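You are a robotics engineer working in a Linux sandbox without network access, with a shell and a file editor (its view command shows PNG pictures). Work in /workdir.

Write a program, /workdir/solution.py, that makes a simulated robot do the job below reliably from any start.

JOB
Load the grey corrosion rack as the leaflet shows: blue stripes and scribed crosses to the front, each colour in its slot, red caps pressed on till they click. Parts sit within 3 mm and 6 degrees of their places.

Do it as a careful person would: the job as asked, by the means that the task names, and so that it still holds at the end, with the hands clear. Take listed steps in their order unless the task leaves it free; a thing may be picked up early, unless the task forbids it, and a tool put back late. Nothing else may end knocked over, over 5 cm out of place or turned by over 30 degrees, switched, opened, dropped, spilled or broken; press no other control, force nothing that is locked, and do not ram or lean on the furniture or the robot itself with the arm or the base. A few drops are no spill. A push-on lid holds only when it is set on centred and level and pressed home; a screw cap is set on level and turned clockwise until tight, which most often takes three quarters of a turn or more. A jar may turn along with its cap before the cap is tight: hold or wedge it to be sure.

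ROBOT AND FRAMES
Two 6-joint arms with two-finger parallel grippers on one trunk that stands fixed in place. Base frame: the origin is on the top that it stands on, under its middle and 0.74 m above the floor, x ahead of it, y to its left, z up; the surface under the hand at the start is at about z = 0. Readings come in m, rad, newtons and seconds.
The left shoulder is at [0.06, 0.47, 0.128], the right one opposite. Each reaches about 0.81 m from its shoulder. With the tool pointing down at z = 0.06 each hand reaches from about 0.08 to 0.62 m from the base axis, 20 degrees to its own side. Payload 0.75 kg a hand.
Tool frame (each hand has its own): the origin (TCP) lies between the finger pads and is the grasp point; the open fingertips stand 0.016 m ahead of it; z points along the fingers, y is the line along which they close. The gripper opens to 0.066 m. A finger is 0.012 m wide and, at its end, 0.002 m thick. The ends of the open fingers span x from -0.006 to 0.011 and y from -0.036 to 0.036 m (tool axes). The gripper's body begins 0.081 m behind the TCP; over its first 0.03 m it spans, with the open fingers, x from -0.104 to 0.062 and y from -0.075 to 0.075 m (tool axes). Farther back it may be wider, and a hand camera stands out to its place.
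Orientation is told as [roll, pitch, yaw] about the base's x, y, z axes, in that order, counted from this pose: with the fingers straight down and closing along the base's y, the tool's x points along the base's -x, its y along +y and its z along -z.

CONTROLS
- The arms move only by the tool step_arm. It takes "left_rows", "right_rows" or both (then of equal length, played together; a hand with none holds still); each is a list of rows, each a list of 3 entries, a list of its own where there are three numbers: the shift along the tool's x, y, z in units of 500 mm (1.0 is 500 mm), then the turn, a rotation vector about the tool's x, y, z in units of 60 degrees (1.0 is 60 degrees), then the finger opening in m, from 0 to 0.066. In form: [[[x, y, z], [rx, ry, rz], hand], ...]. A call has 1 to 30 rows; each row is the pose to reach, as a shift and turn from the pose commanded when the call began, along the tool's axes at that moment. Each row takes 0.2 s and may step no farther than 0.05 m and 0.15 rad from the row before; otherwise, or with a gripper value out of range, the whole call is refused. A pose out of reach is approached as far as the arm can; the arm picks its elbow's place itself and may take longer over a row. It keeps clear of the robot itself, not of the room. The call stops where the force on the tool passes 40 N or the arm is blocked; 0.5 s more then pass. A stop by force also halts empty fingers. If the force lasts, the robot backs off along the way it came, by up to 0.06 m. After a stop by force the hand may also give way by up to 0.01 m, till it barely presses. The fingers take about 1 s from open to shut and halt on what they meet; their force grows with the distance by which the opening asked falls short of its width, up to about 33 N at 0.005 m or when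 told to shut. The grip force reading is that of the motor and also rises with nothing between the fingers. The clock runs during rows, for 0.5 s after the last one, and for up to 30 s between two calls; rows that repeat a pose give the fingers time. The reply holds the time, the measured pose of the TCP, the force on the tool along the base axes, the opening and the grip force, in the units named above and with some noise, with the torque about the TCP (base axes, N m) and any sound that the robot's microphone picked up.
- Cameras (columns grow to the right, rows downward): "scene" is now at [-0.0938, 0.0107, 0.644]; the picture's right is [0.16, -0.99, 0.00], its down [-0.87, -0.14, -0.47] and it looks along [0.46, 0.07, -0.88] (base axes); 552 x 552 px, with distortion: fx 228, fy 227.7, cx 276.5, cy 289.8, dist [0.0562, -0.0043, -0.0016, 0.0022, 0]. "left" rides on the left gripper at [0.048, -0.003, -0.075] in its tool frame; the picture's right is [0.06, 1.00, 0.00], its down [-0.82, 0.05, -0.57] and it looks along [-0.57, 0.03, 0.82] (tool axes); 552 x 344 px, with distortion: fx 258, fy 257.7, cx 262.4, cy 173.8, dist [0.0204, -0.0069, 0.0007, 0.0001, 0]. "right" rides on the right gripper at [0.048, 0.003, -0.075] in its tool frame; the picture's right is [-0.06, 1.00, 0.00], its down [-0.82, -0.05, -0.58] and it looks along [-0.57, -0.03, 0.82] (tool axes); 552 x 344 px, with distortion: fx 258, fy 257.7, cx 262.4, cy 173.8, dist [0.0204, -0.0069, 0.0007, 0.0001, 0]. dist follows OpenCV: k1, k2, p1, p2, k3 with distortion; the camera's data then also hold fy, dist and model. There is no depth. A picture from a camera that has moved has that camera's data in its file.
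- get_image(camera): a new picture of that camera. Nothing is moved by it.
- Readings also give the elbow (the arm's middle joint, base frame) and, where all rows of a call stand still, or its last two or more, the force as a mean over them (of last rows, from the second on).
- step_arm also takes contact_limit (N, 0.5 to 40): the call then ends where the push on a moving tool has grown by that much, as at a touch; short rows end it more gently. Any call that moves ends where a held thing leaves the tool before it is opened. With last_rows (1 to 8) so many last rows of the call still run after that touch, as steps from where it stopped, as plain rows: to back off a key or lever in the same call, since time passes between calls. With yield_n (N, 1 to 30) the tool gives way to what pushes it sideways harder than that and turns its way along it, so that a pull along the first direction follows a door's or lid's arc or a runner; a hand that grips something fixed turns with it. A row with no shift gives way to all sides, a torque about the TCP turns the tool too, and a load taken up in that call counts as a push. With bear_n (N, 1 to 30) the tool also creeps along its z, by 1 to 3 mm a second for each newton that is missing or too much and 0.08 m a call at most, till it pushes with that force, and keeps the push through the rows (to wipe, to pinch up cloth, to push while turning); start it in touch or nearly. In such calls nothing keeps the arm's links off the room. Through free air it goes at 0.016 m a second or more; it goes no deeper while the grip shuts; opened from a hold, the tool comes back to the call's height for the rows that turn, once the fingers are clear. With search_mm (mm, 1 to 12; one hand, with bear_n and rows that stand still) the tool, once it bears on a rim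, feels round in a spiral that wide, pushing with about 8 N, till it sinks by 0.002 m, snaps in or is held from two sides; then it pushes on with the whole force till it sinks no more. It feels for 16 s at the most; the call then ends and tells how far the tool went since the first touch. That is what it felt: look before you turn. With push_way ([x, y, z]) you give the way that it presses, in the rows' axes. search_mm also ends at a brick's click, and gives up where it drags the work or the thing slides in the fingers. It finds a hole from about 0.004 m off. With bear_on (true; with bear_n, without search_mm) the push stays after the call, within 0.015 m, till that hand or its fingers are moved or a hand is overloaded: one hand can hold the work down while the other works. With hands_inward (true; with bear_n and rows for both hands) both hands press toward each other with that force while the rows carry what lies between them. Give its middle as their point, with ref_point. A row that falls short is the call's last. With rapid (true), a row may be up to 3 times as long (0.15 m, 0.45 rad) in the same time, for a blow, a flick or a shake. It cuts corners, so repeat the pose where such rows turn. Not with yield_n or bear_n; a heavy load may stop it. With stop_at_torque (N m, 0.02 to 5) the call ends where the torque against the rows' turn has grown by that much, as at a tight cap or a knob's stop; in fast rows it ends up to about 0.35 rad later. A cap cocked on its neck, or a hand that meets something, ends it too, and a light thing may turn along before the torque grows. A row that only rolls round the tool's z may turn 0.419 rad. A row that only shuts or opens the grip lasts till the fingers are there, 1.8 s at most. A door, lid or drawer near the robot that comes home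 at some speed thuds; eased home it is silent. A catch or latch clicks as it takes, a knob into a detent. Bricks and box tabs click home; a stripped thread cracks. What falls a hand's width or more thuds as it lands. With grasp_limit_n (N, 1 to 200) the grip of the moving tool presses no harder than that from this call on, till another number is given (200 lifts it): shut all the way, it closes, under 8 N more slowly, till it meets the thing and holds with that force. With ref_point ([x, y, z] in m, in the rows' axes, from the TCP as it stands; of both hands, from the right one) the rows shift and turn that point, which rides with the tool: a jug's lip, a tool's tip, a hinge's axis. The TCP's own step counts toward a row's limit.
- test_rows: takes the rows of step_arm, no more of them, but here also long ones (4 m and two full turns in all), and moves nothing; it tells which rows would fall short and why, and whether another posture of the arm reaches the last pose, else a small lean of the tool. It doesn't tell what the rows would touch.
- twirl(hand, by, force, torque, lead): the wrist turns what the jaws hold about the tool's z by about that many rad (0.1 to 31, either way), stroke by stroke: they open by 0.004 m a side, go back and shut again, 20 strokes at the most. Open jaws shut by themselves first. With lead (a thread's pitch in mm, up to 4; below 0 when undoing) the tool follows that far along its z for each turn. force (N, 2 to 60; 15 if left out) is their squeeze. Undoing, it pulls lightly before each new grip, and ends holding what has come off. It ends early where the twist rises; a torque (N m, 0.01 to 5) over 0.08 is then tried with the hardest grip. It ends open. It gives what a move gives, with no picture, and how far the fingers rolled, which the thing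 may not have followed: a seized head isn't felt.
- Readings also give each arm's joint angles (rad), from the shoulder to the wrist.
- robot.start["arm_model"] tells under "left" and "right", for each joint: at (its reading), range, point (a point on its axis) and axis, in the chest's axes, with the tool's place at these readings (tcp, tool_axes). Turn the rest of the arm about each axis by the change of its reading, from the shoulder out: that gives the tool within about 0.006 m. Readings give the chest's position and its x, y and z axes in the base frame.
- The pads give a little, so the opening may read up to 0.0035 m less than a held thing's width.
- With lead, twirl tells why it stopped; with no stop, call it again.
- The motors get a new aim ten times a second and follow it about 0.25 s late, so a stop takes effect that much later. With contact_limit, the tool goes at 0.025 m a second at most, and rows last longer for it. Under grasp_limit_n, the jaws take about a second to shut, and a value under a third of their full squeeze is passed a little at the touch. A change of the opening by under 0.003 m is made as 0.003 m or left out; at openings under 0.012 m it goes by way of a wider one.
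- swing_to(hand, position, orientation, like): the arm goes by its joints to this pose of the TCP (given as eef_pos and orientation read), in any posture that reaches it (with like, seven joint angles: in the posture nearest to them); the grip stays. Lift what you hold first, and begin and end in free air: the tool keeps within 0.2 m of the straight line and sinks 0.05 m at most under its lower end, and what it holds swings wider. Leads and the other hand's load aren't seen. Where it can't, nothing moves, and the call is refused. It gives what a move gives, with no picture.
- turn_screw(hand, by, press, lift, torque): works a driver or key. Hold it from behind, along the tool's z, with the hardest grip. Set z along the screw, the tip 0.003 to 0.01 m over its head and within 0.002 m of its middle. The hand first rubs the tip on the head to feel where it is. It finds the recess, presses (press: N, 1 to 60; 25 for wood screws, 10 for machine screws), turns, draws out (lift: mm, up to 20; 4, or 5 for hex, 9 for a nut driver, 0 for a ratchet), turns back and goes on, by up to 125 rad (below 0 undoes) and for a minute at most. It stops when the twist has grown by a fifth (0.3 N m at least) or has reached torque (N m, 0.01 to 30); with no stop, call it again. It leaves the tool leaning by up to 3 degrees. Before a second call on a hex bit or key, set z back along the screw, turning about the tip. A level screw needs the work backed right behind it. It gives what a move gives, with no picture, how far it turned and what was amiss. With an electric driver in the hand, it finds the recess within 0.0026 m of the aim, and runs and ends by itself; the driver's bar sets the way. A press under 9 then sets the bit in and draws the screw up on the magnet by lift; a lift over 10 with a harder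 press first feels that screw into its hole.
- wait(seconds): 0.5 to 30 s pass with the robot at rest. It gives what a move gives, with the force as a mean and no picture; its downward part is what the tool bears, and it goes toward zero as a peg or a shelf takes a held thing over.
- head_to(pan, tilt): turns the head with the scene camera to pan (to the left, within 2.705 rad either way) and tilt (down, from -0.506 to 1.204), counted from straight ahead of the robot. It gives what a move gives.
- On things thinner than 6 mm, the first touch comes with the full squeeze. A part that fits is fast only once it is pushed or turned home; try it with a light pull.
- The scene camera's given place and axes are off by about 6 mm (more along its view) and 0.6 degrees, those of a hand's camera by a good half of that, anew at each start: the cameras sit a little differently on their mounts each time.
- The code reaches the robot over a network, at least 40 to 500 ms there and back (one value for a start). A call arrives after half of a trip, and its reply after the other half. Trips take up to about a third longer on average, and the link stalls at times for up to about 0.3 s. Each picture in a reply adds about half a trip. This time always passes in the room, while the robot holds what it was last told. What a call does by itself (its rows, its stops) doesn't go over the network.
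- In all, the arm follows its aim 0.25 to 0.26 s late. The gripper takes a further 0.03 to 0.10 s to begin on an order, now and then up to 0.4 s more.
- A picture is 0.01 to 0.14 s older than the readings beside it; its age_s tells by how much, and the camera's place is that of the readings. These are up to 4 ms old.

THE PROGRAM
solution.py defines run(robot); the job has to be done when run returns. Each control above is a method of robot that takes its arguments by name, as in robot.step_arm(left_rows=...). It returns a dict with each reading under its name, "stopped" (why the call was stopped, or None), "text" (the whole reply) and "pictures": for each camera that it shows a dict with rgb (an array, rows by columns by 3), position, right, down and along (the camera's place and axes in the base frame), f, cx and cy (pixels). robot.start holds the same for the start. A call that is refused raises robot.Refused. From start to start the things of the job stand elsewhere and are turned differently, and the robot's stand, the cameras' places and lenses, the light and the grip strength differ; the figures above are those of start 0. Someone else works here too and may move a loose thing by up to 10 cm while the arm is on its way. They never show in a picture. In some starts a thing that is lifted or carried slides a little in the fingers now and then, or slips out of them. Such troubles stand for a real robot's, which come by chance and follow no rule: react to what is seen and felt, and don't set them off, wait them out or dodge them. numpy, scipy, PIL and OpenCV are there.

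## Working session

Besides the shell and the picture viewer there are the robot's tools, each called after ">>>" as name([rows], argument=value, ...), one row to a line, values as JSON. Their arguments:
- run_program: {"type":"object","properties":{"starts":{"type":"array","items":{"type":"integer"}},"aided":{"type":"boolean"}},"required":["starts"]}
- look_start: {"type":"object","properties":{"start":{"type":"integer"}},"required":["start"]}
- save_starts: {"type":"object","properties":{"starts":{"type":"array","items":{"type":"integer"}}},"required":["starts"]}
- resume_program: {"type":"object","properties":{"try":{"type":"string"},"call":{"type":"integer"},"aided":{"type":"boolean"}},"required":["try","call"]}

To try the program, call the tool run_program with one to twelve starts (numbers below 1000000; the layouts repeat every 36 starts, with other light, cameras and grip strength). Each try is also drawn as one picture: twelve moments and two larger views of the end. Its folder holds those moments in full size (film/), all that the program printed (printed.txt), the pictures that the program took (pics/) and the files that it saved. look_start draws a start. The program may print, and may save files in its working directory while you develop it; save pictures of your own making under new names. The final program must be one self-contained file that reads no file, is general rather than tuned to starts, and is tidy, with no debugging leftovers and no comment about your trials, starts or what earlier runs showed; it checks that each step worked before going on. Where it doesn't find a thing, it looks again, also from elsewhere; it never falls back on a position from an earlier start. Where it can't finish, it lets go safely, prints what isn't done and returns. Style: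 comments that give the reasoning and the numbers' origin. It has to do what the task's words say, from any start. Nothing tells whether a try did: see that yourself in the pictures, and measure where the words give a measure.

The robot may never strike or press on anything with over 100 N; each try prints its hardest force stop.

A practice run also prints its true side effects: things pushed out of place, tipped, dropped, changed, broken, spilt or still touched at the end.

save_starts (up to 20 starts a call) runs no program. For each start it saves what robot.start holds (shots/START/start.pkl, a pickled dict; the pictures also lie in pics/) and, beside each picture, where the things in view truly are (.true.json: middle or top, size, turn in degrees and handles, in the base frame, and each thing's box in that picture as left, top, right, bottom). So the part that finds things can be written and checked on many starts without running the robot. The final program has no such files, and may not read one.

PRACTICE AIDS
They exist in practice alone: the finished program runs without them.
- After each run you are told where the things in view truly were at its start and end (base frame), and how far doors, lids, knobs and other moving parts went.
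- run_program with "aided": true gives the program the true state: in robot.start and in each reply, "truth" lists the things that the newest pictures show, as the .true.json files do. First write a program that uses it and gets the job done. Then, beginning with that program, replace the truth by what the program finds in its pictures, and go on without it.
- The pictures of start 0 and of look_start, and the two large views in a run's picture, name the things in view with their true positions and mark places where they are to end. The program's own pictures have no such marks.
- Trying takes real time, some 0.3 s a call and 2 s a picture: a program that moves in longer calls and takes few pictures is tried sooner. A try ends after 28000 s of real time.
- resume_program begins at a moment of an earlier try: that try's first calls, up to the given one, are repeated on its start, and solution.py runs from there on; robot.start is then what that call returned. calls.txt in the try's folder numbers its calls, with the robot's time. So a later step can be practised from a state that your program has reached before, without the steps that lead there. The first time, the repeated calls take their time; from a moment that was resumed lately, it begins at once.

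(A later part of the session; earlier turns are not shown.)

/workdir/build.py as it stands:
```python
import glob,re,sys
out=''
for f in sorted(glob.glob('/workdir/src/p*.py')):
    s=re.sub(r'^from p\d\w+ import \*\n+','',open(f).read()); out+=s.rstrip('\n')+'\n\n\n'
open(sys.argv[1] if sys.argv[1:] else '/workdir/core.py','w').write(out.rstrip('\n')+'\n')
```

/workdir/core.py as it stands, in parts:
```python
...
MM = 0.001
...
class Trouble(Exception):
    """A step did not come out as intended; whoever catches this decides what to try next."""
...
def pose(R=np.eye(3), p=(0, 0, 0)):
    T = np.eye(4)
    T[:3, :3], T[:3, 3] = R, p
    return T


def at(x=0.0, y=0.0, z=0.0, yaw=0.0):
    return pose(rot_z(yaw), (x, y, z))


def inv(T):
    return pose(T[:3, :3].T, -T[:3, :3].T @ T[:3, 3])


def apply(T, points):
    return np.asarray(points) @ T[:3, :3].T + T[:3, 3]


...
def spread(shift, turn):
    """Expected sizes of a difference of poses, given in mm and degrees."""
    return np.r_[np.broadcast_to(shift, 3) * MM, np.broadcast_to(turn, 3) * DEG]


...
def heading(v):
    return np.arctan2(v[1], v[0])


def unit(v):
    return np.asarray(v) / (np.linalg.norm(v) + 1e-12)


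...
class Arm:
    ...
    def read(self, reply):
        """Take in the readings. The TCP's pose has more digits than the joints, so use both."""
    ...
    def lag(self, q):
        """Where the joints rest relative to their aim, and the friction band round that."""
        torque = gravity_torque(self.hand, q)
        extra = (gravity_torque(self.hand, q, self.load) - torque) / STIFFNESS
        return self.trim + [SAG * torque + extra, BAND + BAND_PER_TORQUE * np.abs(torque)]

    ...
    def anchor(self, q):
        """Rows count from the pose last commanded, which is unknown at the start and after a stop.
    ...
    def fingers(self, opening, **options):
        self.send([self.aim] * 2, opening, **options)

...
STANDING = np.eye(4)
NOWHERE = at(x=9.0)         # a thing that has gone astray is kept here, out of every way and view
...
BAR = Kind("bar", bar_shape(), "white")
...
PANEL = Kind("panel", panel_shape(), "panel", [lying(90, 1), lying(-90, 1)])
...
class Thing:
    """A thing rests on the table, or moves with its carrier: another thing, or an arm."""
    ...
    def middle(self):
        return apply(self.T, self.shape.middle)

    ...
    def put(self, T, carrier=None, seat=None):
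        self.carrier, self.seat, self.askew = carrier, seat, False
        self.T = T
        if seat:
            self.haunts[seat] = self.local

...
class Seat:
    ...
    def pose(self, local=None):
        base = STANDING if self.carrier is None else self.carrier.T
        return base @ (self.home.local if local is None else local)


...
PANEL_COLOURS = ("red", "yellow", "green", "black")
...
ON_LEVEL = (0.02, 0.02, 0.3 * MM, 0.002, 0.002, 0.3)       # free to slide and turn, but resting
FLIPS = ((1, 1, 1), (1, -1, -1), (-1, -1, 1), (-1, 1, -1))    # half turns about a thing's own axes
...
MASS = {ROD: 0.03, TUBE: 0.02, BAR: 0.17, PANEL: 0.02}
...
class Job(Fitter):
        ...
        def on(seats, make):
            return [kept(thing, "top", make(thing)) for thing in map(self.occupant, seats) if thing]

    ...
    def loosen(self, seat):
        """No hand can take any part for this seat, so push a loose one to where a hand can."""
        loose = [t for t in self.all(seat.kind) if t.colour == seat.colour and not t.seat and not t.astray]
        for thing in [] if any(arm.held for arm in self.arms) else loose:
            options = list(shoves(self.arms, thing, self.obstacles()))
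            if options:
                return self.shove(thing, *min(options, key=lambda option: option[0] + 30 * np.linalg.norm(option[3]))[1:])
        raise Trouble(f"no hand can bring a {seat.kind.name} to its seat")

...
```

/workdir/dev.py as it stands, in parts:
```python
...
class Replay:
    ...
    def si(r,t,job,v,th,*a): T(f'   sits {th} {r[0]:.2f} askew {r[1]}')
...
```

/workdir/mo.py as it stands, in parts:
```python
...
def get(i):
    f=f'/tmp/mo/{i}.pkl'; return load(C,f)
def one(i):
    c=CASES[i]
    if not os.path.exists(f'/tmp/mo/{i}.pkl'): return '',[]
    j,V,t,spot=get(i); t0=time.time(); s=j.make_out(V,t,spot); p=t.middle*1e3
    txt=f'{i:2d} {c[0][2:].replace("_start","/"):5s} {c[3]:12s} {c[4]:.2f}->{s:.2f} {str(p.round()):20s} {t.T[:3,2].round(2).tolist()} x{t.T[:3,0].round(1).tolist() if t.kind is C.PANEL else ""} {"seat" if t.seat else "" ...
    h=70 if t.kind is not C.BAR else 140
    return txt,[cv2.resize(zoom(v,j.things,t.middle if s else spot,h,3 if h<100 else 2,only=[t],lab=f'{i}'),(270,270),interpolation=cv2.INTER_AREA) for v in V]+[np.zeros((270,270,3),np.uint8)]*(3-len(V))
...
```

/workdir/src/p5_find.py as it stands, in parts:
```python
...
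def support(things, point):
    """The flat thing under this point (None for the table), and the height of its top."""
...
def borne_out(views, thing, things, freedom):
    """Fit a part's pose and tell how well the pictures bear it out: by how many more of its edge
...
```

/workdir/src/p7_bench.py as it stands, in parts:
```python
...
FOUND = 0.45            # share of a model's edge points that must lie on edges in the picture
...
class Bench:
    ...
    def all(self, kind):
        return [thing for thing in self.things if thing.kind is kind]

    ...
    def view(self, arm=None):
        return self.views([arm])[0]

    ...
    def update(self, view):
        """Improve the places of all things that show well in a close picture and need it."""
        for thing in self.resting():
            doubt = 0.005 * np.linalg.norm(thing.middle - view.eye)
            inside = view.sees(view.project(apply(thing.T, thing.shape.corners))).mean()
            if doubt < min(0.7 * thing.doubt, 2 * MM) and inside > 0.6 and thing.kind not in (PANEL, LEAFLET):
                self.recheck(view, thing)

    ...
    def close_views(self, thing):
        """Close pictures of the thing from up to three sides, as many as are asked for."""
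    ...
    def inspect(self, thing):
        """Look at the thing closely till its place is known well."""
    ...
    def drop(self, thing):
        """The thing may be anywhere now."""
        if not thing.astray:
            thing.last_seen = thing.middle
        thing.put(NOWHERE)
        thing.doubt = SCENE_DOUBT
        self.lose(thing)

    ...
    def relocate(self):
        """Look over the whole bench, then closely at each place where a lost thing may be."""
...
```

```bash
cd /workdir && sed -n 150,386p src/p3_things.py
```

```text
def tray_shape():
    shape = Shape(5).box(-114, 114, -99, 99, 0, TRAY_TOP, edges=False)
    shape.rectangle(-114, 114, -99, 99, TRAY_TOP)
    for x, y in TRAY_TUBES:
        shape.socket(x, y, TRAY_TOP, 24.6, 18, 14)
    for x, y in TRAY_RODS:
        shape.socket(x, y, TRAY_TOP, 27.4, 11.5, 8.2)
    for x, y in TRAY_FUNNELS:
        shape.socket(x, y, TRAY_TOP, 35, 10, 5.2)
    return shape


def stand_shape():
    shape = Shape(6).box(-50, 50, -124, 124, 0, 8)
    for x in STAND_ROWS:
        shape.box(x - 15.5, x + 15.5, -124, 124, 8, 30)
        for y in SLOT_Y:
            shape.rectangle(x - 2.5, x + 2.5, y - 26, y + 26, 30)
    return shape


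def bar_shape():
    shape = Shape(4).box(-14.6, 15.4, -138, 138, 0, 22, edges=False)
    shape.rectangle(-14.6, 15.4, -138, 138, 22).ring(0, PEG_Y, 22, 4.5).ring(0, -PEG_Y, 22, 4.5)
    for y in SLOT_Y:
        shape.rectangle(-0.6, 5.0, y - 26, y + 26, 22)
    return shape


def panel_shape():
    """The cross on the front is 28 mm wide and 38 mm high; each of its lines has two edges."""
    shape = Shape().box(-1, 1, -25, 25, 0, 75)
    for way, edge in product((1, -1), (1.3, -1.3)):
        shape.line((-1, edge - 14 * way, 27.3), (-1, edge + 14 * way, 65.7))
    return shape


def rod_shape():
    shape = Shape().cone(0, 0, 0, 5, 1.2, 6).cone(0, 0, 1.2, 6, 81).cone(0, 0, 81, 4, 94)
    return shape.ring(0, 0, 0.6, 5.6).ring(0, 0, 80.5, 6).ring(0, 0, 81, 4).ring(0, 0, 93.6, 3.7)


def cap_shape():
    """A groove runs round it below the dome."""
    shape = Shape(1).cone(0, 0, 0, 7.4, 16.5).cone(0, 0, 16.5, 7.4, 20, 4.8)
    return shape.ring(0, 0, 0, 7.4).ring(0, 0, 0, 4.6).ring(0, 0, 14.3, 7.4).ring(0, 0, 20, 4.8)


def tube_shape():
    shape = Shape().cone(0, 0, 0, 11, 1.2, 12).cone(0, 0, 1.2, 12, 100)
    return shape.ring(0, 0, 0.6, 11.6).ring(0, 0, 100, 12).ring(0, 0, 100, 9.6)


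def funnel_shape():
    shape = Shape().cone(0, 0, 0, 4, 30).cone(0, 0, 30, 4, 62, 27).cone(0, 0, 62, 27, 72)
    return shape.ring(0, 0, 0, 4).ring(0, 0, 62, 27).ring(0, 0, 72, 27).ring(0, 0, 72, 25)


def leaflet_shape():
    return Shape(10).box(0, 8, -208, 208, 0, 315, edges=False).line((0, -208, 0), (0, 208, 0)) \
        .line((0, -208, 0), (0, -208, 315)).line((0, 208, 0), (0, 208, 315)) \
        .line((0, -208, 315), (0, 208, 315))


STANDING = np.eye(4)
NOWHERE = at(x=9.0)         # a thing that has gone astray is kept here, out of every way and view


def lying(tilt, height):
    """Resting pose of a thing that has fallen over towards +x; its foot is at that height."""
    return pose(rot_y(tilt * DEG), (0, 0, height * MM))


class Kind:
    def __init__(self, name, shape, colour, rests=(STANDING,), turned=False, swivel=180):
        self.name, self.shape, self.colour = name, shape.finish(), colour
        self.rests = rests          # the poses in which it can rest on a flat top
        self.skin = shape.surface(max(shape.radius / 14, 7 * MM))
        self.turned = turned        # the same all round its z axis
        self.swivel = swivel        # how far it may be turned from facing the robot, degrees



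RACK = Kind("rack", rack_shape(), "grey", swivel=45)
TRAY = Kind("tray", tray_shape(), "cream", swivel=80)
STAND = Kind("stand", stand_shape(), "wood or panel", swivel=80)
LEAFLET = Kind("leaflet", leaflet_shape(), "white", [lying(30, 7)], swivel=45)
BAR = Kind("bar", bar_shape(), "white")
ROD = Kind("rod", rod_shape(), None, [STANDING, lying(90, 6)], turned=True)
CAP = Kind("cap", cap_shape(), "red", [STANDING, lying(90, 7.4)], turned=True)
TUBE = Kind("tube", tube_shape(), None, [STANDING, lying(90, 12)], turned=True)
FUNNEL = Kind("funnel", funnel_shape(), "orange", [STANDING, lying(69.6, 3.75)], turned=True)
PANEL = Kind("panel", panel_shape(), "panel", [lying(90, 1), lying(-90, 1)])
VIVID = (CAP, FUNNEL, PANEL)        # kinds that have to show their colour to count as seen


class Thing:
    """A thing rests on the table, or moves with its carrier: another thing, or an arm."""

    def __init__(self, kind, T, carrier=None, colour=None):
        self.kind, self.shape, self.colour = kind, kind.shape, colour or kind.colour
        self.carrier, self.local = carrier, T
        self.seat = None
        self.doubt = 0.0            # how far its place may be off
        self.askew = False          # in its seat, but not home
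        self.clicked = False
        self.last_seen = None       # where it was before it went astray
        self.haunts = {}            # the seats that it has been in or on its way to, and its pose there
        self.failures = []          # arm, grasp and seat of each move of it that went wrong

    @property
    def T(self):
        return self.local if self.carrier is None else self.carrier.T @ self.local

    @T.setter
    def T(self, T):
        self.local = T if self.carrier is None else inv(self.carrier.T) @ T

    @property
    def middle(self):
        return apply(self.T, self.shape.middle)

    @property
    def astray(self):
        return self.middle[0] > NOWHERE[0, 3] / 2

    def put(self, T, carrier=None, seat=None):
        self.carrier, self.seat, self.askew = carrier, seat, False
        self.T = T
        if seat:
            self.haunts[seat] = self.local

    def off_home(self, T):
        """Is T too far from the thing's pose in its seat? The job allows 3 mm and 6 degrees; the
        thing cannot truly lie deeper than its seat lets it."""
        shift = inv(self.T)[:3, :3] @ (apply(T, self.shape.middle) - self.middle)
        turn = angle(T[:3, 2], self.T[:3, 2]) if self.kind.turned else np.linalg.norm(difference(self.T, T)[3:])
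        return exceeds(np.r_[shift[:2], max(shift[2], 0), turn], 2.9, 5.7)

    def __str__(self):
        return f"{self.colour} panel" if self.kind is PANEL else self.kind.name


# A pose of a thing relative to its carrier, how deep it is stuck in there, and a cost for using it.
Place = namedtuple("Place", "local depth cost", defaults=[0.0])


class Seat:
    """Where a thing of some kind belongs. It is let go at one of the entries and ends at `home`."""

    def __init__(self, kind, carrier, local, depth, colour=None, entries=None):
        self.kind, self.carrier, self.colour = kind, carrier, colour or kind.colour
        self.home = Place(local, depth * MM)
        self.entries = entries or [self.home]

    def pose(self, local=None):
        base = STANDING if self.carrier is None else self.carrier.T
        return base @ (self.home.local if local is None else local)


def socket(kind, carrier, xy, floor, rim):
    return Seat(kind, carrier, at(xy[0] * MM, xy[1] * MM, floor * MM), rim - floor)


def cap_seat(rod):
    """The cap slides 12 mm down the rod's tip freely; the last millimetre is the click."""
    return Seat(CAP, rod, at(z=81 * MM), 13, entries=[Place(at(z=82 * MM), 12 * MM)])


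def funnel_seat(tube):
    """The cone is as wide as the tube's bore 38.4 mm above the end of the spout. It is let go a
    little higher, as it would wedge if it were pressed in."""
    return Seat(FUNNEL, tube, at(z=61.6 * MM), 38.4, entries=[Place(at(z=62.2 * MM), 37.8 * MM)])


def slot(bar, y, colour):
    """A panel rests 17 mm deep in its slot and leans back by 21 degrees. One that leans less goes
    in only part of the way and slides home when it is let go; this gives the hand more room."""
    def leaning(lean, depth):
        return pose(rot_y(lean * DEG), (2.2 * MM, y * MM, 22 * MM)) @ at(z=-depth * MM)
    entries = [Place(leaning(lean, depth), depth * MM, cost)
               for lean, depth, cost in ((17, 15, 0), (9, 9, 0.7), (4.5, 6.7, 1.5), (0, 5.2, 2.8))]
    return Seat(PANEL, bar, leaning(21.3, 16.9), 16.9, colour, entries)


# The robot's own parts, measured by looking at one hand with the other's camera.
# Cross-sections of a finger in the tool frame: z, x from, x to, inner and outer face (from the pad).
FINGER = np.array([(16, -1.5, 8.5, 0, 2), (0, -7, 13, 0, 8.5), (-20, -16, 16.5, 2.5, 20),
                   (-42, -26, 27, 4, 25), (-55, -25, 24, 4, 25), (-72, -18, 18, 4, 25)])
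PAD_MIDDLE_X, FINGERTIP_Z = 3.5 * MM, 16 * MM


def finger_shape(side):
    shape, levels = Shape(), [16, 13, 9, 4, -2, -8, -14, -21, -28, -35, -56, -72]
    for high, low in zip(levels, levels[1:]):
        x0, x1, y0, y1 = (np.interp((high + low) / 2, FINGER[::-1, 0], c) for c in FINGER[::-1, 1:].T)
        shape.box(x0, x1, *sorted((side * y0, side * y1)), low, high, edges=False)
    return shape


def hand_shape():
    shape = Shape().cone(0, 0, -235, 40, -130)                  # wrist
    for box in ((-18, 18, -75, 75, -95, -72),                   # rail
                (-35, 20, -30, 30, -130, -95),                  # motor
                (-104, -35, -22, 22, -137, -97),                # unused camera on its bracket
                (20, 62, -22, 22, -92, -72)):                   # the hand's camera
        shape.box(*box, edges=False)
    return shape


def mount_shape():
    """The arms' bases and the head's pole."""
    shape = Shape().cone(40, 0, 0, 60, 100).box(-150, 50, -30, 30, 100, 350, edges=False)
    for y in (470, -470):
        shape.cone(60, y, 0, 110, 25).cone(60, y, 25, 75, 165)
    return shape


FINGERS = {side: Kind("finger", finger_shape(side), "black") for side in (1, -1)}
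HAND = Kind("hand", hand_shape(), "black")
FOREARM_LINK = Kind("forearm", Shape().cone(0, 0, -30, 35, 300), "black")
UPPER_LINK = Kind("upper arm", Shape().cone(30, 0, 0, 55, 300), "black")
MOUNTS = Kind("mounts", mount_shape(), "black")


def arm_parts(arm, q, gap):
    """The kind and pose of each part of the arm, from the fingers back."""
    T = arm.true_pose(q)
    points, turn = chain(arm.hand, q)[1], rot_z(q[0])
    return [(FINGERS[side], T @ at(y=side * gap / 2)) for side in FINGERS] + [
        (HAND, T), (FOREARM_LINK, pose(turn @ rot_y(q[1] + q[2]), points[2])),
        (UPPER_LINK, pose(turn @ rot_y(q[1]), points[0]))]


def body(arm, q=None):
    """The arm as a list of things, to stand in the other arm's way or view."""
    return [Thing(kind, T) for kind, T in arm_parts(arm, arm.q if q is None else q, arm.gap)]
```

```bash
cd /workdir && ls runs | tail -20; grep "INJECT\|MOVE\|PRINT\|!!\|make_out" runs/025_start14/trace.txt | sed -E 's/ +/ /g; s/ q [\[0].*//' | cut -c1-170 | tail -32
```

```text
023_start5
023_start7
023_start8
023_start9
024_start11
024_start12
024_start13
024_start35
024_start5
024_start7
024_start8
024_start9
025_start14
025_start15
025_start16
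025_start17
025_start18
025_start19
025_start20
025_start21
 592 1026 PRINT Trying again, as the right arm was stopped: stopped in row 5 (right hand): the force on the tool passed its limit at 40 N (the readings are from after the
 595 1029 !! step_arm stopped in row 5 (right hand): the force on the tool passed its limit at 40 N (the readings are from after the stop); the commanded pose is now the 
 595 1029 PRINT Trying again, as the right arm was stopped: stopped in row 5 (right hand): the force on the tool passed its limit at 40 N (the readings are from after the
 596 1030 !! swing_to None thud
 613 1062 make_out bar 0.41 [ 237.3 -143.4 11.8] [-0.03, 0.0, 1.0] cpu 5.1
 622 1079 make_out bar 0.21 [ 471.2 -235.6 11.1] [0.07, -0.04, 1.0] cpu 3.5
 634 1105 make_out bar 0.38 [ 588. -254.1 10.7] [0.01, 0.02, 1.0] cpu 3.4
 646 1131 make_out bar 0.47 [ 257.2 -170.5 14. ] [0.07, 0.03, 1.0] cpu 5.3
 655 1149 make_out bar 0.37 [ 494.8 -254.5 10. ] [-0.01, 0.0, 1.0] cpu 2.9
 673 1186 make_out bar 0.47 [ 240.2 -132.7 9.7] [-0.01, 0.01, 1.0] cpu 6.1
 688 1221 make_out bar 0.32 [ 133.2 -184.3 12.9] [-0.09, -0.01, 1.0] cpu 2.0
 697 1239 make_out bar 0.00 [9000.4 0. 11. ] [0.0, 0.0, 1.0] seat askew cpu 1.6
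 710 1264 make_out bar 0.00 [9000.4 0. 11. ] [0.0, 0.0, 1.0] seat askew cpu 0.0
 725 1289 make_out bar 0.42 [ 494. -255.1 10.3] [-0.08, 0.05, 1.0] cpu 3.8
 755 1329 make_out bar 0.00 [9000.4 0. 11. ] [0.0, 0.0, 1.0] seat askew cpu 0.6
 764 1341 make_out bar 0.53 [765.2 155. 16.8] [-0.01, -0.0, 1.0] cpu 2.2
 776 1360 make_out tube 0.85 [ 491.2 -270.3 13.6] [0.57, 0.82, -0.0] cpu 3.2
 785 1376 make_out funnel 0.00 [ 120.5 -226.4 18.2] [0.48, -0.79, 0.39] cpu 2.1
 795 1391 make_out funnel 0.62 [ 460. -102.8 36.3] [-0.0, -0.0, -1.0] cpu 3.1
 795 1391 PRINT Trying again, as the rack is not where it was.
 802 1410 MOVE left bar [560. 274. 0.] -> [ 160. -120. 23.] cost 1.2 (g1.1 pick 0.1 put 0.0) slant 20 cam low open 49 depth 0
 836 1463 MOVE right bar [ 167. -126. 23.] -> [ 188. -174. 23.] cost 1.0 (g0.4 pick 0.5 put 0.1) slant 0 cam high open 49 depth 29
 851 1491 PRINT Trying again, as the rack is not where it was.
 887 1558 PRINT Trying again, as the rack is not where it was.
 912 1601 PRINT Trying again, as the rack is not where it was.
 933 1643 PRINT Trying again, as the rack is not where it was.
 969 1710 PRINT Trying again, as the rack is not where it was.
 981 1738 PRINT Trying again, as the rack is not where it was.
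 981 1738 PRINT Giving up, as the last look over the rack did not succeed.
 982 1745 MOVE right bar [ 70. -270. 234.] -> [ 160. -240. 23.] cost 0.2 (g0.0 pick 0.0 put 0.2) slant 0 cam low open 49 depth 0
 987 1757 PRINT While leaving, the rack is not where it was.
 993 1774 PRINT Not done: caps, tubes, funnels, bars, panels of the rear row, panels of the front row.
```

```bash
cd /workdir && grep "INJECT\|MOVE\|PRINT\|!!\|make_out" runs/025_start14/trace.txt | sed -E 's/ +/ /g; s/ q [\[0].*//' | grep -v "PRINT Trying again, as the right arm was stopped" | cut -c1-150 | tail -52 | head -30; grep "!!" runs/025_start14/trace.txt | tail -3 | head -1 | cut -c1-500
```

```text
 442 739 MOVE left funnel [ 200. -175. -0.] -> [433. 59. 85.] cost 0.8 (g0.6 pick 0.2 put 0.0) slant 30 cam low open 66 depth 38
 454 777 INJECT funnel [ 200. -178. 76.] [ 0. -0. 15.]
 456 783 PRINT Trying again, as TEST drop of the funnel.
 471 812 make_out funnel 0.88 [ 191.7 -170.1 15.9] [-0.84, 0.42, 0.35] cpu 4.2
 471 812 MOVE right funnel [ 437. -540. 0.] -> [433. 59. 85.] cost 1.6 (g1.3 pick 0.3 put 0.0) slant 45 cam low open 66 depth 38
 509 880 MOVE right bar [178. 44. 0.] -> [357. -52. 23.] cost 3.6 (g0.8 pick 0.0 put 2.8) slant 0 cam high open 49 depth 29
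 519 901 INJECT bar [177. 42. 64.] [ 1. -1. 33.]
 521 903 PRINT Trying again, as TEST drop of the bar.
 535 932 make_out bar 0.57 [182.6 52.2 10.1] [0.1, -0.01, 0.99] cpu 3.7
 538 942 MOVE right bar [180. 44. -1.] -> [357. -52. 23.] cost 3.1 (g0.8 pick 0.9 put 1.5) slant 0 cam high open 49 depth 29
 561 988 PRINT Trying again, as the rack is not where it was.
 564 996 !! step_arm stopped in row 9 (right hand): the force on the tool passed its limit at 46 N (the readings are from after the stop); the command
 567 999 PRINT Trying again, as the right arm has no free way.
 570 1003 !! step_arm stopped in row 6 (right hand): the force on the tool passed its limit at 40 N (the readings are from after the stop); the comman
 573 1006 !! step_arm stopped in row 4 (right hand): the force on the tool passed its limit at 40 N (the readings are from after the stop); the comman
 576 1009 !! step_arm stopped in row 4 (right hand): the force on the tool passed its limit at 40 N (the readings are from after the stop); the comman
 579 1012 PRINT Trying again, as the right arm has no free way.
 581 1015 !! step_arm stopped in row 3 (right hand): the force on the tool passed its limit at 40 N (the readings are from after the stop); the comman
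 584 1017 PRINT Trying again, as the right arm has no free way.
 586 1019 !! step_arm stopped in row 3 (right hand): the force on the tool passed its limit at 40 N (the readings are from after the stop); the comman
 589 1023 !! step_arm stopped in row 5 (right hand): the force on the tool passed its limit at 40 N (the readings are from after the stop); the comman
 592 1026 !! step_arm stopped in row 5 (right hand): the force on the tool passed its limit at 40 N (the readings are from after the stop); the comman
 595 1029 !! step_arm stopped in row 5 (right hand): the force on the tool passed its limit at 40 N (the readings are from after the stop); the comman
 596 1030 !! swing_to None thud
 613 1062 make_out bar 0.41 [ 237.3 -143.4 11.8] [-0.03, 0.0, 1.0] cpu 5.1
 622 1079 make_out bar 0.21 [ 471.2 -235.6 11.1] [0.07, -0.04, 1.0] cpu 3.5
 634 1105 make_out bar 0.38 [ 588. -254.1 10.7] [0.01, 0.02, 1.0] cpu 3.4
 646 1131 make_out bar 0.47 [ 257.2 -170.5 14. ] [0.07, 0.03, 1.0] cpu 5.3
 655 1149 make_out bar 0.37 [ 494.8 -254.5 10. ] [-0.01, 0.0, 1.0] cpu 2.9
 673 1186 make_out bar 0.47 [ 240.2 -132.7 9.7] [-0.01, 0.01, 1.0] cpu 6.1
 592 1026   !! step_arm stopped in row 5 (right hand): the force on the tool passed its limit at 40 N (the readings are from after the stop); the commanded pose is now the measured one None
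```

```bash
cd /workdir && for f in runs/*/trace.txt; do awk -v f=$f '/MOVE/{m=$4" "$5} /!!/{ if ($0 !~ /force on the tool/ && $0 ~ /stopped/) print f, $1, m, substr($0, index($0,"stopped"), 110)}' $f; done | sed 's/runs\///; s/\/trace.txt//' | cut -c1-170 | tail -30; ls runs | wc -l; cat inj.py | head -60
```

```text
023_start5 1036 left yellow stopped in row 7 (left hand): the held thing left the tool; the commanded pose is now the measured one None
024_start35 620 left yellow stopped in row 4 (left hand): the held thing left the tool; the commanded pose is now the measured one None
025_start18 515 left bar stopped in row 4 (left hand): the held thing left the tool; the commanded pose is now the measured one None
70
"""Practice only: let go of parts just after they were lifted, to exercise the recovery."""
import numpy as np, dev
def inject(C,robot,plan):
    rng=np.random.default_rng(dev.start_no()+plan.get('seed',0)); left={k:v for k,v in plan.items() if k!='seed'}; pick=C.Job.pick; done=[]
    def dropping(j,p):
        pick(j,p); name=p.thing.kind.name
        if left.get(name,0)<=0 or p.thing in done or rng.random()<.3: return
        left[name]-=1; done.append(p.thing); arm=p.arm
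        way=p.seat.pose()[:3,3]-arm.T[:3,3]; way[2]=0
        step=C.UP*rng.uniform(0,.05)+C.unit(way)*rng.choice([0,1])*rng.uniform(0,.03)+np.r_[rng.normal(0,.002,2),0]
        try: arm.line(C.shifted(arm.T,step),rest=False)
        except C.Trouble: pass
        dev.T('INJECT',p.thing,(p.thing.middle*1e3).round(),(step*1e3).round())
        arm.fingers(min(arm.gap+.008,.066)); arm.fingers(0.0)
        raise C.Trouble(f'TEST drop of the {name}')
    C.Job.pick=dropping
```

```bash
cd /workdir && ls runs | tr '\n' ' '; echo; for f in runs/02[0-4]*/trace.txt; do awk -v f=$f '/MOVE/{m=$4" "$5} /PRINT Trying/{ print f, $1, m, substr($0, index($0,"as the"), 90)}' $f; done | sed 's/runs\///; s/\/trace.txt//' | cut -c1-140 | tail -40
```

```text
002_start1 004_start0 005_start0 006_start0 007_start0 008_start0 008_start1 008_start10 008_start11 008_start2 008_start3 008_start4 008_start5 008_start6 008_start7 008_start8 008_start9 009_start0 010_start0 011_start0 012_start0 013_start0 014_start0 015_start0 015_start1 015_start2 015_start3 016_start0 016_start1 016_start2 016_start3 017_start0 017_start1 017_start2 017_start3 018_start0 019_start10 019_start11 019_start4 019_start5 019_start6 019_start7 019_start8 019_start9 020_start4 020_start5 020_start6 020_start7 021_start5 022_start4 023_start5 023_start7 023_start8 023_start9 024_start11 024_start12 024_start13 024_start35 024_start5 024_start7 024_start8 024_start9 025_start14 025_start15 025_start16 025_start17 025_start18 025_start19 025_start20 025_start21 
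023_start7 981 left black as the black panel does not go into its seat.
023_start7 1031 right green as the green panel has slid in the fingers.
023_start7 1037 right green as the green panel has slid in the fingers.
023_start7 1104 right black as the black panel is not where it was.
023_start7 1283 left black as the red panel is not home in its seat.
023_start8 109 right rod as the rod lies otherwise than it seemed.
023_start8 389 left bar  389  638 PRINT Trying again, as no hand can bring a bar to its seat.
023_start8 389 left bar  389  638 PRINT Trying again, as no hand can bring a bar to its seat.
023_start8 389 left bar  389  638 PRINT Trying again, as no hand can bring a bar to its seat.
023_start8 389 left bar  389  638 PRINT Trying again, as no hand can bring a bar to its seat.
023_start8 389 left bar  389  638 PRINT Trying again, as no hand can bring a bar to its seat.
023_start9 400 right bar  400  648 PRINT Trying again, as no hand can bring a bar to its seat.
023_start9 400 right bar  400  648 PRINT Trying again, as no hand can bring a bar to its seat.
023_start9 400 right bar  400  648 PRINT Trying again, as no hand can bring a bar to its seat.
023_start9 400 right bar  400  648 PRINT Trying again, as no hand can bring a bar to its seat.
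023_start9 400 right bar  400  648 PRINT Trying again, as no hand can bring a bar to its seat.
024_start11 177 right cap as the cap lies otherwise than it seemed.
024_start11 268 right tube as the tube lies otherwise than it seemed.
024_start35 620 left yellow as the left arm was stopped: stopped in row 4 (left hand): the held thing left the tool; t
024_start35 704 left yellow as the yellow panel lies otherwise than it seemed.
024_start5 151 right rod as the rod does not go into its seat.
024_start5 166 right rod as the rod has slid in the fingers.
024_start5 182 right rod as the rod has slid in the fingers.
024_start5 199 right rod as the rod has slid in the fingers.
024_start5 583 left red as the red panel has slid in the fingers.
024_start7 245 right tube as the tube lies otherwise than it seemed.
024_start7 504 right red as the red panel is not where it was.
024_start7 713 left red as the red panel lies otherwise than it seemed.
024_start7 725 left red as the red panel has slid in the fingers.
024_start8 127 right rod as the rod has slid in the fingers.
024_start8 132 right rod as the rod has slid in the fingers.
024_start9 106 right rod as the right arm was stopped: stopped in row 19 (right hand): the force on the tool passed
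024_start9 137 right rod as the rod is not home in its seat.
024_start9 165 right rod  165  284 PRINT Trying again, as no hand can bring a rod to its seat.
024_start9 165 right rod  165  284 PRINT Trying again, as no hand can bring a rod to its seat.
024_start9 165 right rod  165  284 PRINT Trying again, as no hand can bring a rod to its seat.
024_start9 165 right rod  165  284 PRINT Trying again, as no hand can bring a rod to its seat.
024_start9 165 right rod  165  284 PRINT Trying again, as no hand can bring a rod to its seat.
024_start9 652 left black as the black panel has slid in the fingers.
024_start9 666 left black as the left arm cannot reach that far.
```

```bash
cd /workdir && python pa.py <<'E'
@@ 2
        self.held, self.grasp, self.load, self.clicked = None, None, 0.0, False
====
        self.held, self.grasp, self.load, self.clicked = None, None, 0.0, False
        self.stops = 0                      # how often it was stopped since it last took something
@@ 2
            self.aim = self.q - self.lag(self.q)[0]
            raise
====
            self.aim, self.stops = self.q - self.lag(self.q)[0], self.stops + 1
            raise
@@ 5
def read_panel(view, panel, others):
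...
    panel.colour = PANEL_COLOURS[np.argmax(shares)]
    if (contrast > 1.25) != (x < 0):
====
def plain_spots(x):
    """Points (mm) on this face of a panel's upper half that are well clear of the cross."""
    return [(x, y, z) for y, z in (*product((-4, 0, 4), (60, 65, 70)), *product((-20, -16, 16, 20), (42, 45, 48)))]


def crossed(view, panel, others, x=-1):
    """Above 0 if this face of the panel shows the cross, below 0 if it is plain, nan if the picture
    cannot tell. The cross is the only thing on a panel that has much blue in it."""
    if x * unit(view.eye - panel.middle) @ panel.T[:3, 0] < 0.25:
        return np.nan
    cross = [(x, 0.73 * s * d, 46.5 + d) for s, d in product((1, -1), range(-16, 17, 2))]
    blue = cv2.dilate(view.rgb[..., 2], np.ones((3, 3)))
    return sample(view, blue, panel, cross, others) / sample(view, blue, panel, plain_spots(x), others) - 1.25


def orient(views, panel, things):
    """Four poses of a panel have the same outline; take the one that agrees with its cross."""
    centred, results = panel.T @ at(*panel.shape.middle), []
    for flip in FLIPS:
        panel.T = centred @ pose(np.diag(flip)) @ at(*-panel.shape.middle)
        evidence = np.nansum([crossed(view, panel, things) for view in views])
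        results.append((evidence + 0.02 * panel.T[2, 2] + 0.01 * min(flip), panel.T))
    panel.T = max(results, key=lambda result: result[0])[1]


def read_panel(view, panel, others):
    """Read a standing panel's colour, and turn its frame so that the cross is at its front."""
    x = np.sign(apply(inv(panel.T), view.eye)[0])
    shares = [sample(view, view.colours[name], panel, plain_spots(x), others) for name in PANEL_COLOURS]
    cross = crossed(view, panel, others, x)
    if not np.max(shares) > 0.4 or np.isnan(cross):
        return False
    panel.colour = PANEL_COLOURS[np.argmax(shares)]
    if (cross > 0) != (x < 0):
@@ 5
def sample(view, image, thing, points, others):
====
def unspun(T):
    """A round part's pose with its y axis level, which the grasps for it count on."""
    return T @ at(yaw=heading(T[2, :3]) + np.pi)


def laid_down(thing, things):
    """The pose in which the thing rests on the top below it that is nearest to its present one."""
    T = unspun(thing.T) if thing.kind.turned else thing.T
    rest = max(thing.kind.rests, key=lambda rest: rest[2, :3] @ T[2, :3])
    turn = Rotation.align_vectors([T[2, :3]], [rest[2, :3]])[0].as_matrix()
    height = support(things, thing.middle)[1] + apply(rest, thing.shape.middle)[2]
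    return pose(T[:3, :3] @ turn, (*thing.middle[:2], height)) @ at(*-thing.shape.middle)


def sample(view, image, thing, points, others):
@@ 7
        results = [(-np.inf, 0.0, NOWHERE)]
...
        thing.put(T, support(self.things, apply(T, thing.shape.middle))[0])
====

        def weigh(T, freedom):
            thing.T = T
            if np.linalg.norm((thing.middle - spot)[:2]) > 0.15:
                return -np.inf, 0.0, NOWHERE
            gain, share = borne_out(views, thing, self.things, freedom)
            # Other things being equal, a part rests on a top, and is the right way up.
            return gain + abs(gain) * (0.15 * (freedom is ON_LEVEL) + 0.05 * thing.T[2, 2]), share, thing.T

        results = [weigh(T, spread(4, 8)) for T in anyhow]
        thing.T = max(results, key=lambda result: result[0])[2]
        results += [weigh(T, ON_LEVEL) for T in (*resting, laid_down(thing, self.things))]
        _, share, thing.T = max(results, key=lambda result: result[0])
        if thing.kind is PANEL:
            orient(views, thing, self.things)
        T = unspun(thing.T) if thing.kind.turned else thing.T
@@ 7
        def follow_up(guesses, spots=()):
====
        finds = []

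        def follow_up(guesses, spots=()):
@@ 7
                    if self.look_round(thing, spot):
                        return True
====
                    finds.append((self.look_round(thing, spot), dict(vars(thing))))
                    if finds[-1][0] > CERTAIN:
                        return True
@@ 7
                return True
        return False

    def look_round(self, thing, spot):
...
    def make_out(self, views, thing, spot):
====
                return True
        share, state = max(finds, key=lambda find: find[0])
        vars(thing).update(state)
        return share > FOUND

    def look_round(self, thing, spot):
        """Look for a part near the spot from three sides. Returns how well it shows there."""
        thing.put(NOWHERE)
        views = list(self.close_views(Thing(thing.kind, at(*(spot - thing.shape.middle)))))
        share = self.make_out(views, thing, spot) if views else 0.0
        return share + 0.15 * (thing.kind is BAR and share > FOUND and self.inspect(thing))

@@ 7
SURE = 0.65 
====
CERTAIN = 0.62          # a share that the edges of other things do not reach by chance
SURE = 0.65 
@@ 8
        arm.held, arm.grasp, arm.load, arm.tied = thing, grasp, MASS.get(thing.kind, 0.0), STANDING
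====
        arm.held, arm.grasp, arm.load = thing, grasp, MASS.get(thing.kind, 0.0)
        arm.tied, arm.stops = STANDING, 0
@@ 8
                # A thing that sat on the rim may have been pushed up between the pads instead.
                if height() < max(3 * MM, 0.25 * depth) and (
====
                # A thing that binds when it is well in slides home as it is let go. One that sat
                # on the rim may have been pushed up between the pads instead of going in.
                if height() < max(3 * MM, 0.25 * depth, depth - 14 * MM) and (
@@ 8
            if share > FOUND + 0.05 and not askew:
                return
====
            if thing.kind is PANEL:
                askew |= np.nansum([crossed(view, thing, self.things) for view in views]) < 0
            if share > FOUND + 0.05 and not askew:
                return
@@ 9
        raise Trouble(f"no hand can bring a {seat.kind.name} to its seat")
====
        # It may have been made out wrongly.
        for thing in self.all(seat.kind):
            if thing.colour == seat.colour and (thing in loose or thing.askew):
                self.drop(thing)
        raise Trouble(f"no hand can bring a {seat.kind.name} to its seat")
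@@ 9
        for arm in self.arms:
            if not arm.anchored:
                arm.anchor(arm.q)
            thing = arm.held
...
    def review(self):
====
        stopped = not all(arm.anchored for arm in self.arms)
        for arm in self.arms:
            if not arm.anchored:
                arm.anchor(arm.q)
            if arm.held:
                # A thing that stops the arm more than once is caught, and must not be dragged on.
                arm.fingers(arm.grasp.opening if arm.stops > 1 else 0.0)
                if arm.stops > 1 or arm.gap < arm.grasp.grip.width * MM / 4:
                    self.drop(arm.held)
                    arm.held, arm.load = None, 0.0
        if self.lost or stopped:
            self.relocate()

E
sed -n '/def track_down/,/def try_guesses/p' src/p7_bench.py | head -0; python - <<'E'
import scipy; print(scipy.__version__)
from scipy.spatial.transform import Rotation
import numpy as np
print(Rotation.align_vectors([[0,0.1,1]],[[0,0,1]])[0].as_rotvec())
E
cat mo.sh; grep -n "make_out\|def wrap\|def T" dev.py | head
```

```text
1.16.1
[-0.09966865  0.          0.        ]
#!/bin/bash
python mo.py "$@" | sed -E 's/ +/ /g; s/\[ /[/; s/\. /  /g; s/ +/ /g; s/ x / /; s/ panel//' | cut -c1-120
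48:def T(*a):
77:    def wrap(cls,name,pre=None,post=None):
109:    def mo(r,t,job,v,th,*a): G['quiet']=0; T(f'   make_out {th} {r:.2f}',th.middle*1e3,th.T[:3,2].round(2).tolist(),'seat' if th.seat else '','askew' if th.askew else '',f'cpu {t:.1f}')
110:    wrap(C.Job,'make_out',q0,mo)Sorry: IndentationError: expected an indented block after 'if' statement on line 1309 (core.py, line 1310)
```

```bash
cd /workdir && python pa.py <<'E'
@@ 5
    panel.colour = PANEL_COLOURS[np.argmax(shares)]
    if (contrast > 1.25) != (x < 0):
====
@@ 7
        return share + 0.15 * (thing.kind is BAR and share > FOUND and self.inspect(thing))
====
        return share + 0.15 * bool(thing.kind is BAR and share > FOUND and self.inspect(thing))
E
tail -12 src/p5_find.py; sed -n '/        def weigh(T, freedom)/,/def try_guesses/p' src/p7_bench.py | sed -n 8,30p; sed -n '/def recover/,/def review/p' src/p9_job.py | tail -5; sed -n 75,125p dev.py | cut -c1-200
```

```text
def read_panel(view, panel, others):
    """Read a standing panel's colour, and turn its frame so that the cross is at its front."""
    x = np.sign(apply(inv(panel.T), view.eye)[0])
    shares = [sample(view, view.colours[name], panel, plain_spots(x), others) for name in PANEL_COLOURS]
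    cross = crossed(view, panel, others, x)
    if not np.max(shares) > 0.4 or np.isnan(cross):
        return False
    panel.colour = PANEL_COLOURS[np.argmax(shares)]
    if (cross > 0) != (x < 0):

        panel.T = panel.T @ at(yaw=np.pi)
    return True

        results = [weigh(T, spread(4, 8)) for T in anyhow]
        thing.T = max(results, key=lambda result: result[0])[2]
        results += [weigh(T, ON_LEVEL) for T in (*resting, laid_down(thing, self.things))]
        _, share, thing.T = max(results, key=lambda result: result[0])
        if thing.kind is PANEL:
            orient(views, thing, self.things)
        T = unspun(thing.T) if thing.kind.turned else thing.T
        thing.put(T, support(self.things, apply(T, thing.shape.middle))[0])
        thing.doubt = 3 * MM if thing.kind is BAR else 1.5 * MM
        # A part that stands about upright over one of these seats is in it, though maybe not home.
        for seat, home in haunts.items():
            if np.linalg.norm(thing.middle - apply(home, thing.shape.middle)) < 0.03 and T[2, 2] > 0.5:
                thing.put(home, seat.carrier, seat)
                if thing.off_home(T):
                    thing.T, thing.askew = T, True
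        return share

    def try_guesses(self, thing, guesses):
                    arm.held, arm.load = None, 0.0
        if self.lost or stopped:
            self.relocate()

    def review(self):
        return r
    C.fit=fit
    def wrap(cls,name,pre=None,post=None):
        if not hasattr(cls,name): return
        f=getattr(cls,name)
        def g(*a,**k):
            if pre: pre(*a,**k)
            t=time.process_time()
            try: r=f(*a,**k)
            except Exception as e:
                if post: post(e,time.process_time()-t,*a,**k)
                raise
            if post: post(r,time.process_time()-t,*a,**k)
            return r
        setattr(cls,name,g)
    def q0(*a,**k): G['quiet']=G.get('quiet',0)+1
    def q1(r,t,v,th,*a,**k): G['quiet']-=1; T(f'      recognise {th} {r:.2f}',th.T[:3,3]*1e3,th.T[:3,2])
    wrap(C,'recognise',q0,q1)
    def flush(job,tag):
        for n,v in G['views']:
            im=draw(v,job.things); cv2.putText(im,f'{n} {tag}',(4,22),0,.8,(0,255,255),2); cv2.imwrite(f'{G["ov"]}/{n:04d}.jpg',im,[1,88])
        G['views'].clear()
    G['flush']=flush
    def seen(r,t,job,*a,**k):
        if not isinstance(r,Exception): G['views'].append((robot.n,r))
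    wrap(C.Bench,'picture',None,seen)
    def chk0(job,*a): chk(job,*a)
    def quiet(name):
        def post(r,t,job,*a,**k):
            T(f'   {name}',*[x for x in a if isinstance(x,C.Thing)],'->',f'{r:.2f}' if isinstance(r,float) else r,f'cpu {t:.1f}'); flush(job,name)
        return post
    def si(r,t,job,v,th,*a): T(f'   sits {th} {r[0]:.2f} askew {r[1]}')
    wrap(C.Job,'sits',None,si)
    for n in ('look_again','measure_held','verify','inspect','find_rack','relocate','review','track_down','try_guesses','look_round','shove'): wrap(C.Job,n,None,quiet(n))
    def mo(r,t,job,v,th,*a): G['quiet']=0; T(f'   make_out {th} {r:.2f}',th.middle*1e3,th.T[:3,2].round(2).tolist(),'seat' if th.seat else '','askew' if th.askew else '',f'cpu {t:.1f}')
    wrap(C.Job,'make_out',q0,mo)
    wrap(C.Job,'advance',chk0); wrap(C.Job,'recover',lambda j:(chk0(j),T('RECOVER')))
    def adj(r,t,job,*a):
        T('   adjust rms',np.sqrt((r**2).mean(1)),'rack',job.rack.T[:2,3]*1e3,f'{C.yaw_of(job.rack.T)*57.3:.1f} cpu {t:.1f}')
        for arm in job.arms: T('      ',arm.errors*1e3)
    wrap(C.Bench,'adjust',None,adj)
    def trav(job,arm,*a,**k):
        if job.floor and len(G['views'])and G['views'][-1][1].height<400:
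            keep=[x for x in G['views'] if x[1].height>400]; G['views'][:]=[x for x in G['views'] if x[1].height<400]; flush(job,'cal'); G['views'][:]=keep
    wrap(C.Bench,'travel',trav)
    def chk(job,*a,**k):
        if ck:
            for arm in job.arms: arm.reply={k:v for k,v in arm.reply.items() if k!='pictures'}
            save(C,(job,a),f'ck{robot.n:04d}.pkl',robot)
    def co(job,p): T('MOVE',describe(C,p))
    wrap(C.Job,'carry_out',co); wrap(C.Job,'press',lambda j,c:T('PRESS'),quiet('press'))
```

```bash
cd /workdir && python - <<'E'
import re
p='src/p5_find.py'; s=open(p).read()
s=s.replace("    if (cross > 0) != (x < 0):\n\n","    if (cross > 0) != (x < 0):\n")
open(p,'w').write(s)
p='dev.py'; s=open(p).read()
s=s.replace("""    def si(r,t,job,v,th,*a): T(f'   sits {th} {r[0]:.2f} askew {r[1]}')""","""    def si(r,t,job,v,th,*a): T(f'   sits {th} {r[0]:.2f} askew {r[1]}',*(['cross',[round(float(C.crossed(x,th,job.things)),2) for x in v]] if th.kind is C.PANEL else []))""")
open(p,'w').write(s)
E
python build.py && time ./mo.sh > /tmp/mo_all.txt 2>&1; cat /tmp/mo_all.txt | cut -c1-110
```

```text
 0 4/35 yellow 0.81->0.75 [343 153 59.] [0.08, -0.21, 0.97] x[0.9, 0.4, 0.0] seat askew moved 1 8s
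 1 4/7 red 0.59->0.79 [299 -77 66.] [0.37, -0.0, 0.93] x[0.9, -0.0, -0.4] seat moved 2 9s
 2 5/14 rod 0.90->0.89 [263 -426 58.] [0.0, 0.0, 1.0] seat moved 1 8s
 3 5/14 cap 0.00->0.00 [399 -95 10.] [-0.04, 0.02, 1.0] moved 133 5s
 4 5/14 tube 0.57->0.93 [431 -232 30.] [-0.12, -0.97, -0.21] moved 86 9s
 5 5/14 funnel 0.88->0.87 [192 -170 16.] [-0.84, 0.42, 0.35] moved 1 5s
 6 5/14 bar 0.57->0.68 [183 52 13.] [0.04, -0.0, 1.0] moved 3 8s
 7 5/14 bar 0.41->0.65 [225 -160 23.] [0.93, -0.06, 0.37] moved 24 10s
 8 5/15 rod 0.80->0.82 [268 -334 57.] [0.0, 0.0, 1.0] seat moved 1 8s
 9 5/15 cap 0.85->0.78 [252 -187 20.] [-0.0, 0.0, 1.0] moved 1 5s
10 5/15 tube 0.89->0.89 [413 -193 60.] [0.0, 0.0, 1.0] seat moved 1 8s
11 5/15 funnel 0.65->0.77 [157 -246 37.] [-0.0, -0.0, 1.0] moved 1 5s
12 5/15 bar 0.83->0.83 [374 380 11.] [-0.0, 0.0, 1.0] moved 1 8s
13 5/15 red 0.91->0.92 [221 398 61.] [-0.05, 0.36, 0.93] x[1.0, 0.2, -0.0] seat askew moved 0 6s
14 5/15 black 0.82->0.85 [327 418 17.] [0.87, 0.2, -0.45] x[-0.4, -0.1, -0.9] moved 3 10s
15 5/15 black 0.70->0.71 [276 456 50.] [0.2, -0.89, 0.41] x[1.0, 0.2, -0.1] moved 1 8s
16 5/15 red 0.80->0.74 [207 461 48.] [-0.15, 0.93, -0.34] x[1.0, 0.2, 0.0] moved 0 5s
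17 5/16 funnel 0.00->0.00 [392 56 70.] [-0.2, 0.97, 0.14] moved 38 4s
18 5/16 rod 0.76->0.74 [370 -329 16.] [0.93, 0.36, 0.0] moved 1 8s
19 5/16 cap 0.79->0.89 [288 -309 20.] [-0.01, 0.0, -1.0] moved 4 4s
20 5/16 tube 0.95->0.94 [435 -302 60.] [-0.0, 0.0, 1.0] seat moved 2 7s
21 5/16 funnel 0.75->0.76 [372 -398 47.] [-0.01, -0.01, 1.0] moved 0 4s
22 5/16 bar 0.81->0.82 [490 350 11.] [-0.0, 0.0, 1.0] moved 1 7s
23 5/16 red 0.76->0.83 [235 371 51.] [0.0, -0.0, 1.0] x[1.0, -0.2, -0.0] seat moved 1 6s
24 5/16 black 0.38->0.63 [297 356 61.] [-0.04, -0.21, 0.98] x[1.0, -0.2, -0.0] seat askew moved 11 10s
25 5/16 green 0.71->0.87 [223 239 69.] [-0.0, 0.0, 1.0] x[1.0, -0.2, 0.0] seat askew moved 3 6s
26 5/16 black 0.70->0.69 [294 345 59.] [-0.09, -0.6, 0.8] x[1.0, -0.2, -0.0] seat askew moved 1 8s
27 5/17 rod 0.81->0.82 [276 -492 57.] [-0.0, 0.0, 1.0] seat moved 1 8s
28 5/17 cap 0.84->0.81 [268 -375 19.] [-0.39, 0.92, 0.04] moved 0 4s
29 5/17 tube 0.92->0.90 [410 -393 22.] [0.94, -0.33, 0.0] moved 1 8s
30 5/17 bar 0.73->0.90 [504 217 11.] [-0.0, 0.0, 1.0] moved 59 8s
31 5/17 red 0.67->0.82 [249 323 52.] [0.0, -0.0, 1.0] x[0.9, -0.4, -0.0] seat moved 2 6s
32 5/17 red 0.63->0.75 [223 267 52.] [-0.01, 0.03, 1.0] x[0.9, -0.4, 0.0] seat askew moved 4 6s
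33 5/17 green 0.98->0.98 [204 134 32.] [0.93, -0.36, -0.0] x[0.0, 0.0, -1.0] moved 1 7s
34 5/18 rod 0.58->0.56 [169 -284 6.] [-0.95, 0.33, -0.0] moved 2 7s
35 5/18 cap 0.82->0.83 [286 -291 21.] [-0.0, -0.01, 1.0] moved 0 4s
36 5/18 tube 0.91->0.91 [441 -235 60.] [-0.0, 0.0, 1.0] moved 1 8s
37 5/18 funnel 0.82->0.82 [579 -446 18.] [0.86, -0.37, 0.36] moved 0 4s
38 5/18 bar 0.91->0.92 [573 343 11.] [-0.0, -0.0, 1.0] moved 1 7s
39 5/18 bar 0.93->0.95 [442 305 11.] [-0.0, 0.0, 1.0] moved 1 7s
40 5/18 red 0.89->0.85 [305 406 51.] [0.13, 0.91, 0.38] x[1.0, -0.1, -0.0] moved 0 7s
41 5/18 black 0.82->0.83 [327 334 47.] [-0.9, 0.14, 0.41] x[0.4, -0.1, 0.9] moved 2 10s
42 5/18 black 0.37->0.81 [366 380 60.] [-0.02, -0.25, 0.97] x[1.0, -0.1, -0.0] seat askew moved 14 9s
43 5/18 black 0.25->0.90 [369 379 59.] [-0.01, -0.25, 0.97] x[1.0, -0.1, -0.0] moved 70 10s
44 5/19 rod 0.49->0.49 [268 -440 8.] [0.99, -0.12, -0.08] moved 46 8s
45 5/19 rod 0.69->0.58 [239 -355 11.] [0.1, 0.99, -0.02] moved 12 8s
46 5/19 tube 0.93->0.90 [425 -404 61.] [-0.0, -0.0, 1.0] seat moved 1 7s
47 5/19 funnel 0.81->0.84 [187 -50 37.] [0.0, -0.0, 1.0] moved 0 5s
48 5/19 bar 0.95->0.95 [549 239 14.] [-0.03, 0.01, 1.0] moved 0 6s
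49 5/19 red 0.87->0.92 [134 322 1.] [0.9, 0.44, -0.0] x[-0.0, 0.0, 1.0] moved 2 7s
50 5/19 red 0.96->0.95 [160 269 1.] [0.9, 0.44, 0.0] x[-0.0, 0.0, 1.0] moved 0 8s
51 5/19 black 0.47->0.64 [264 336 51.] [0.0, 0.0, 1.0] x[0.9, 0.4, -0.0] seat moved 1 11s
52 5/20 rod 0.82->0.53 [323 -479 66.] [0.43, 0.3, 0.85] seat askew moved 101 8s
53 5/20 cap 0.81->0.79 [304 -368 21.] [-0.02, -0.02, 1.0] moved 1 4s
54 5/20 tube 0.92->0.92 [470 -429 60.] [-0.0, 0.0, 1.0] seat moved 1 7s
55 5/20 funnel 0.70->0.69 [365 -551 37.] [0.01, -0.0, 1.0] moved 1 5s
56 5/20 bar 0.46->0.92 [285 -113 63.] [-0.0, -0.0, 1.0] seat askew moved 26 12s
57 5/20 yellow 0.80->0.80 [290 108 51.] [-0.0, -0.0, 1.0] x[1.0, 0.1, 0.0] seat moved 2 8s
58 5/20 red 0.66->0.64 [203 270 63.] [0.05, -0.34, 0.94] x[1.0, 0.1, 0.0] seat askew moved 2 6s
59 5/20 black 0.26->0.00 [256 210 1.] [0.47, -0.88, -0.0] x[0.0, -0.0, 1.0] moved 58 9s
60 5/21 rod 0.62->0.62 [391 -547 16.] [0.34, -0.94, 0.0] moved 45 7s
61 5/21 cap 0.86->0.84 [313 -438 20.] [-0.0, -0.0, 1.0] moved 1 4s
62 5/21 tube 0.71->0.70 [441 -296 21.] [-0.05, 1.0, 0.02] moved 0 7s
63 5/21 tube 0.37->0.91 [439 -296 30.] [-0.08, 0.98, 0.16] moved 17 8s
64 5/21 tube 0.84->0.83 [441 -296 30.] [0.08, -0.98, -0.17] moved 1 8s
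65 5/21 funnel 0.74->0.73 [148 -337 38.] [0.0, -0.01, 1.0] moved 1 5s
66 5/21 bar 0.43->0.79 [463 217 16.] [0.82, -0.27, 0.5] moved 33 8s
67 5/21 bar 0.38->0.80 [457 198 15.] [0.82, -0.27, 0.5] moved 31 9s
68 5/21 bar 0.45->0.82 [463 219 29.] [-0.72, 0.24, -0.65] moved 36 8s
69 5/21 black 0.49->0.88 [249 252 32.] [-0.78, -0.63, 0.0] x[0.0, 0.0, 1.0] moved 44 10s
70 5/21 yellow 0.93->0.90 [317 147 59.] [0.19, -0.54, 0.82] x[0.9, 0.3, -0.0] seat askew moved 0 8s
real	4m20.077s
user	8m25.594s
sys	0m5.289s
```

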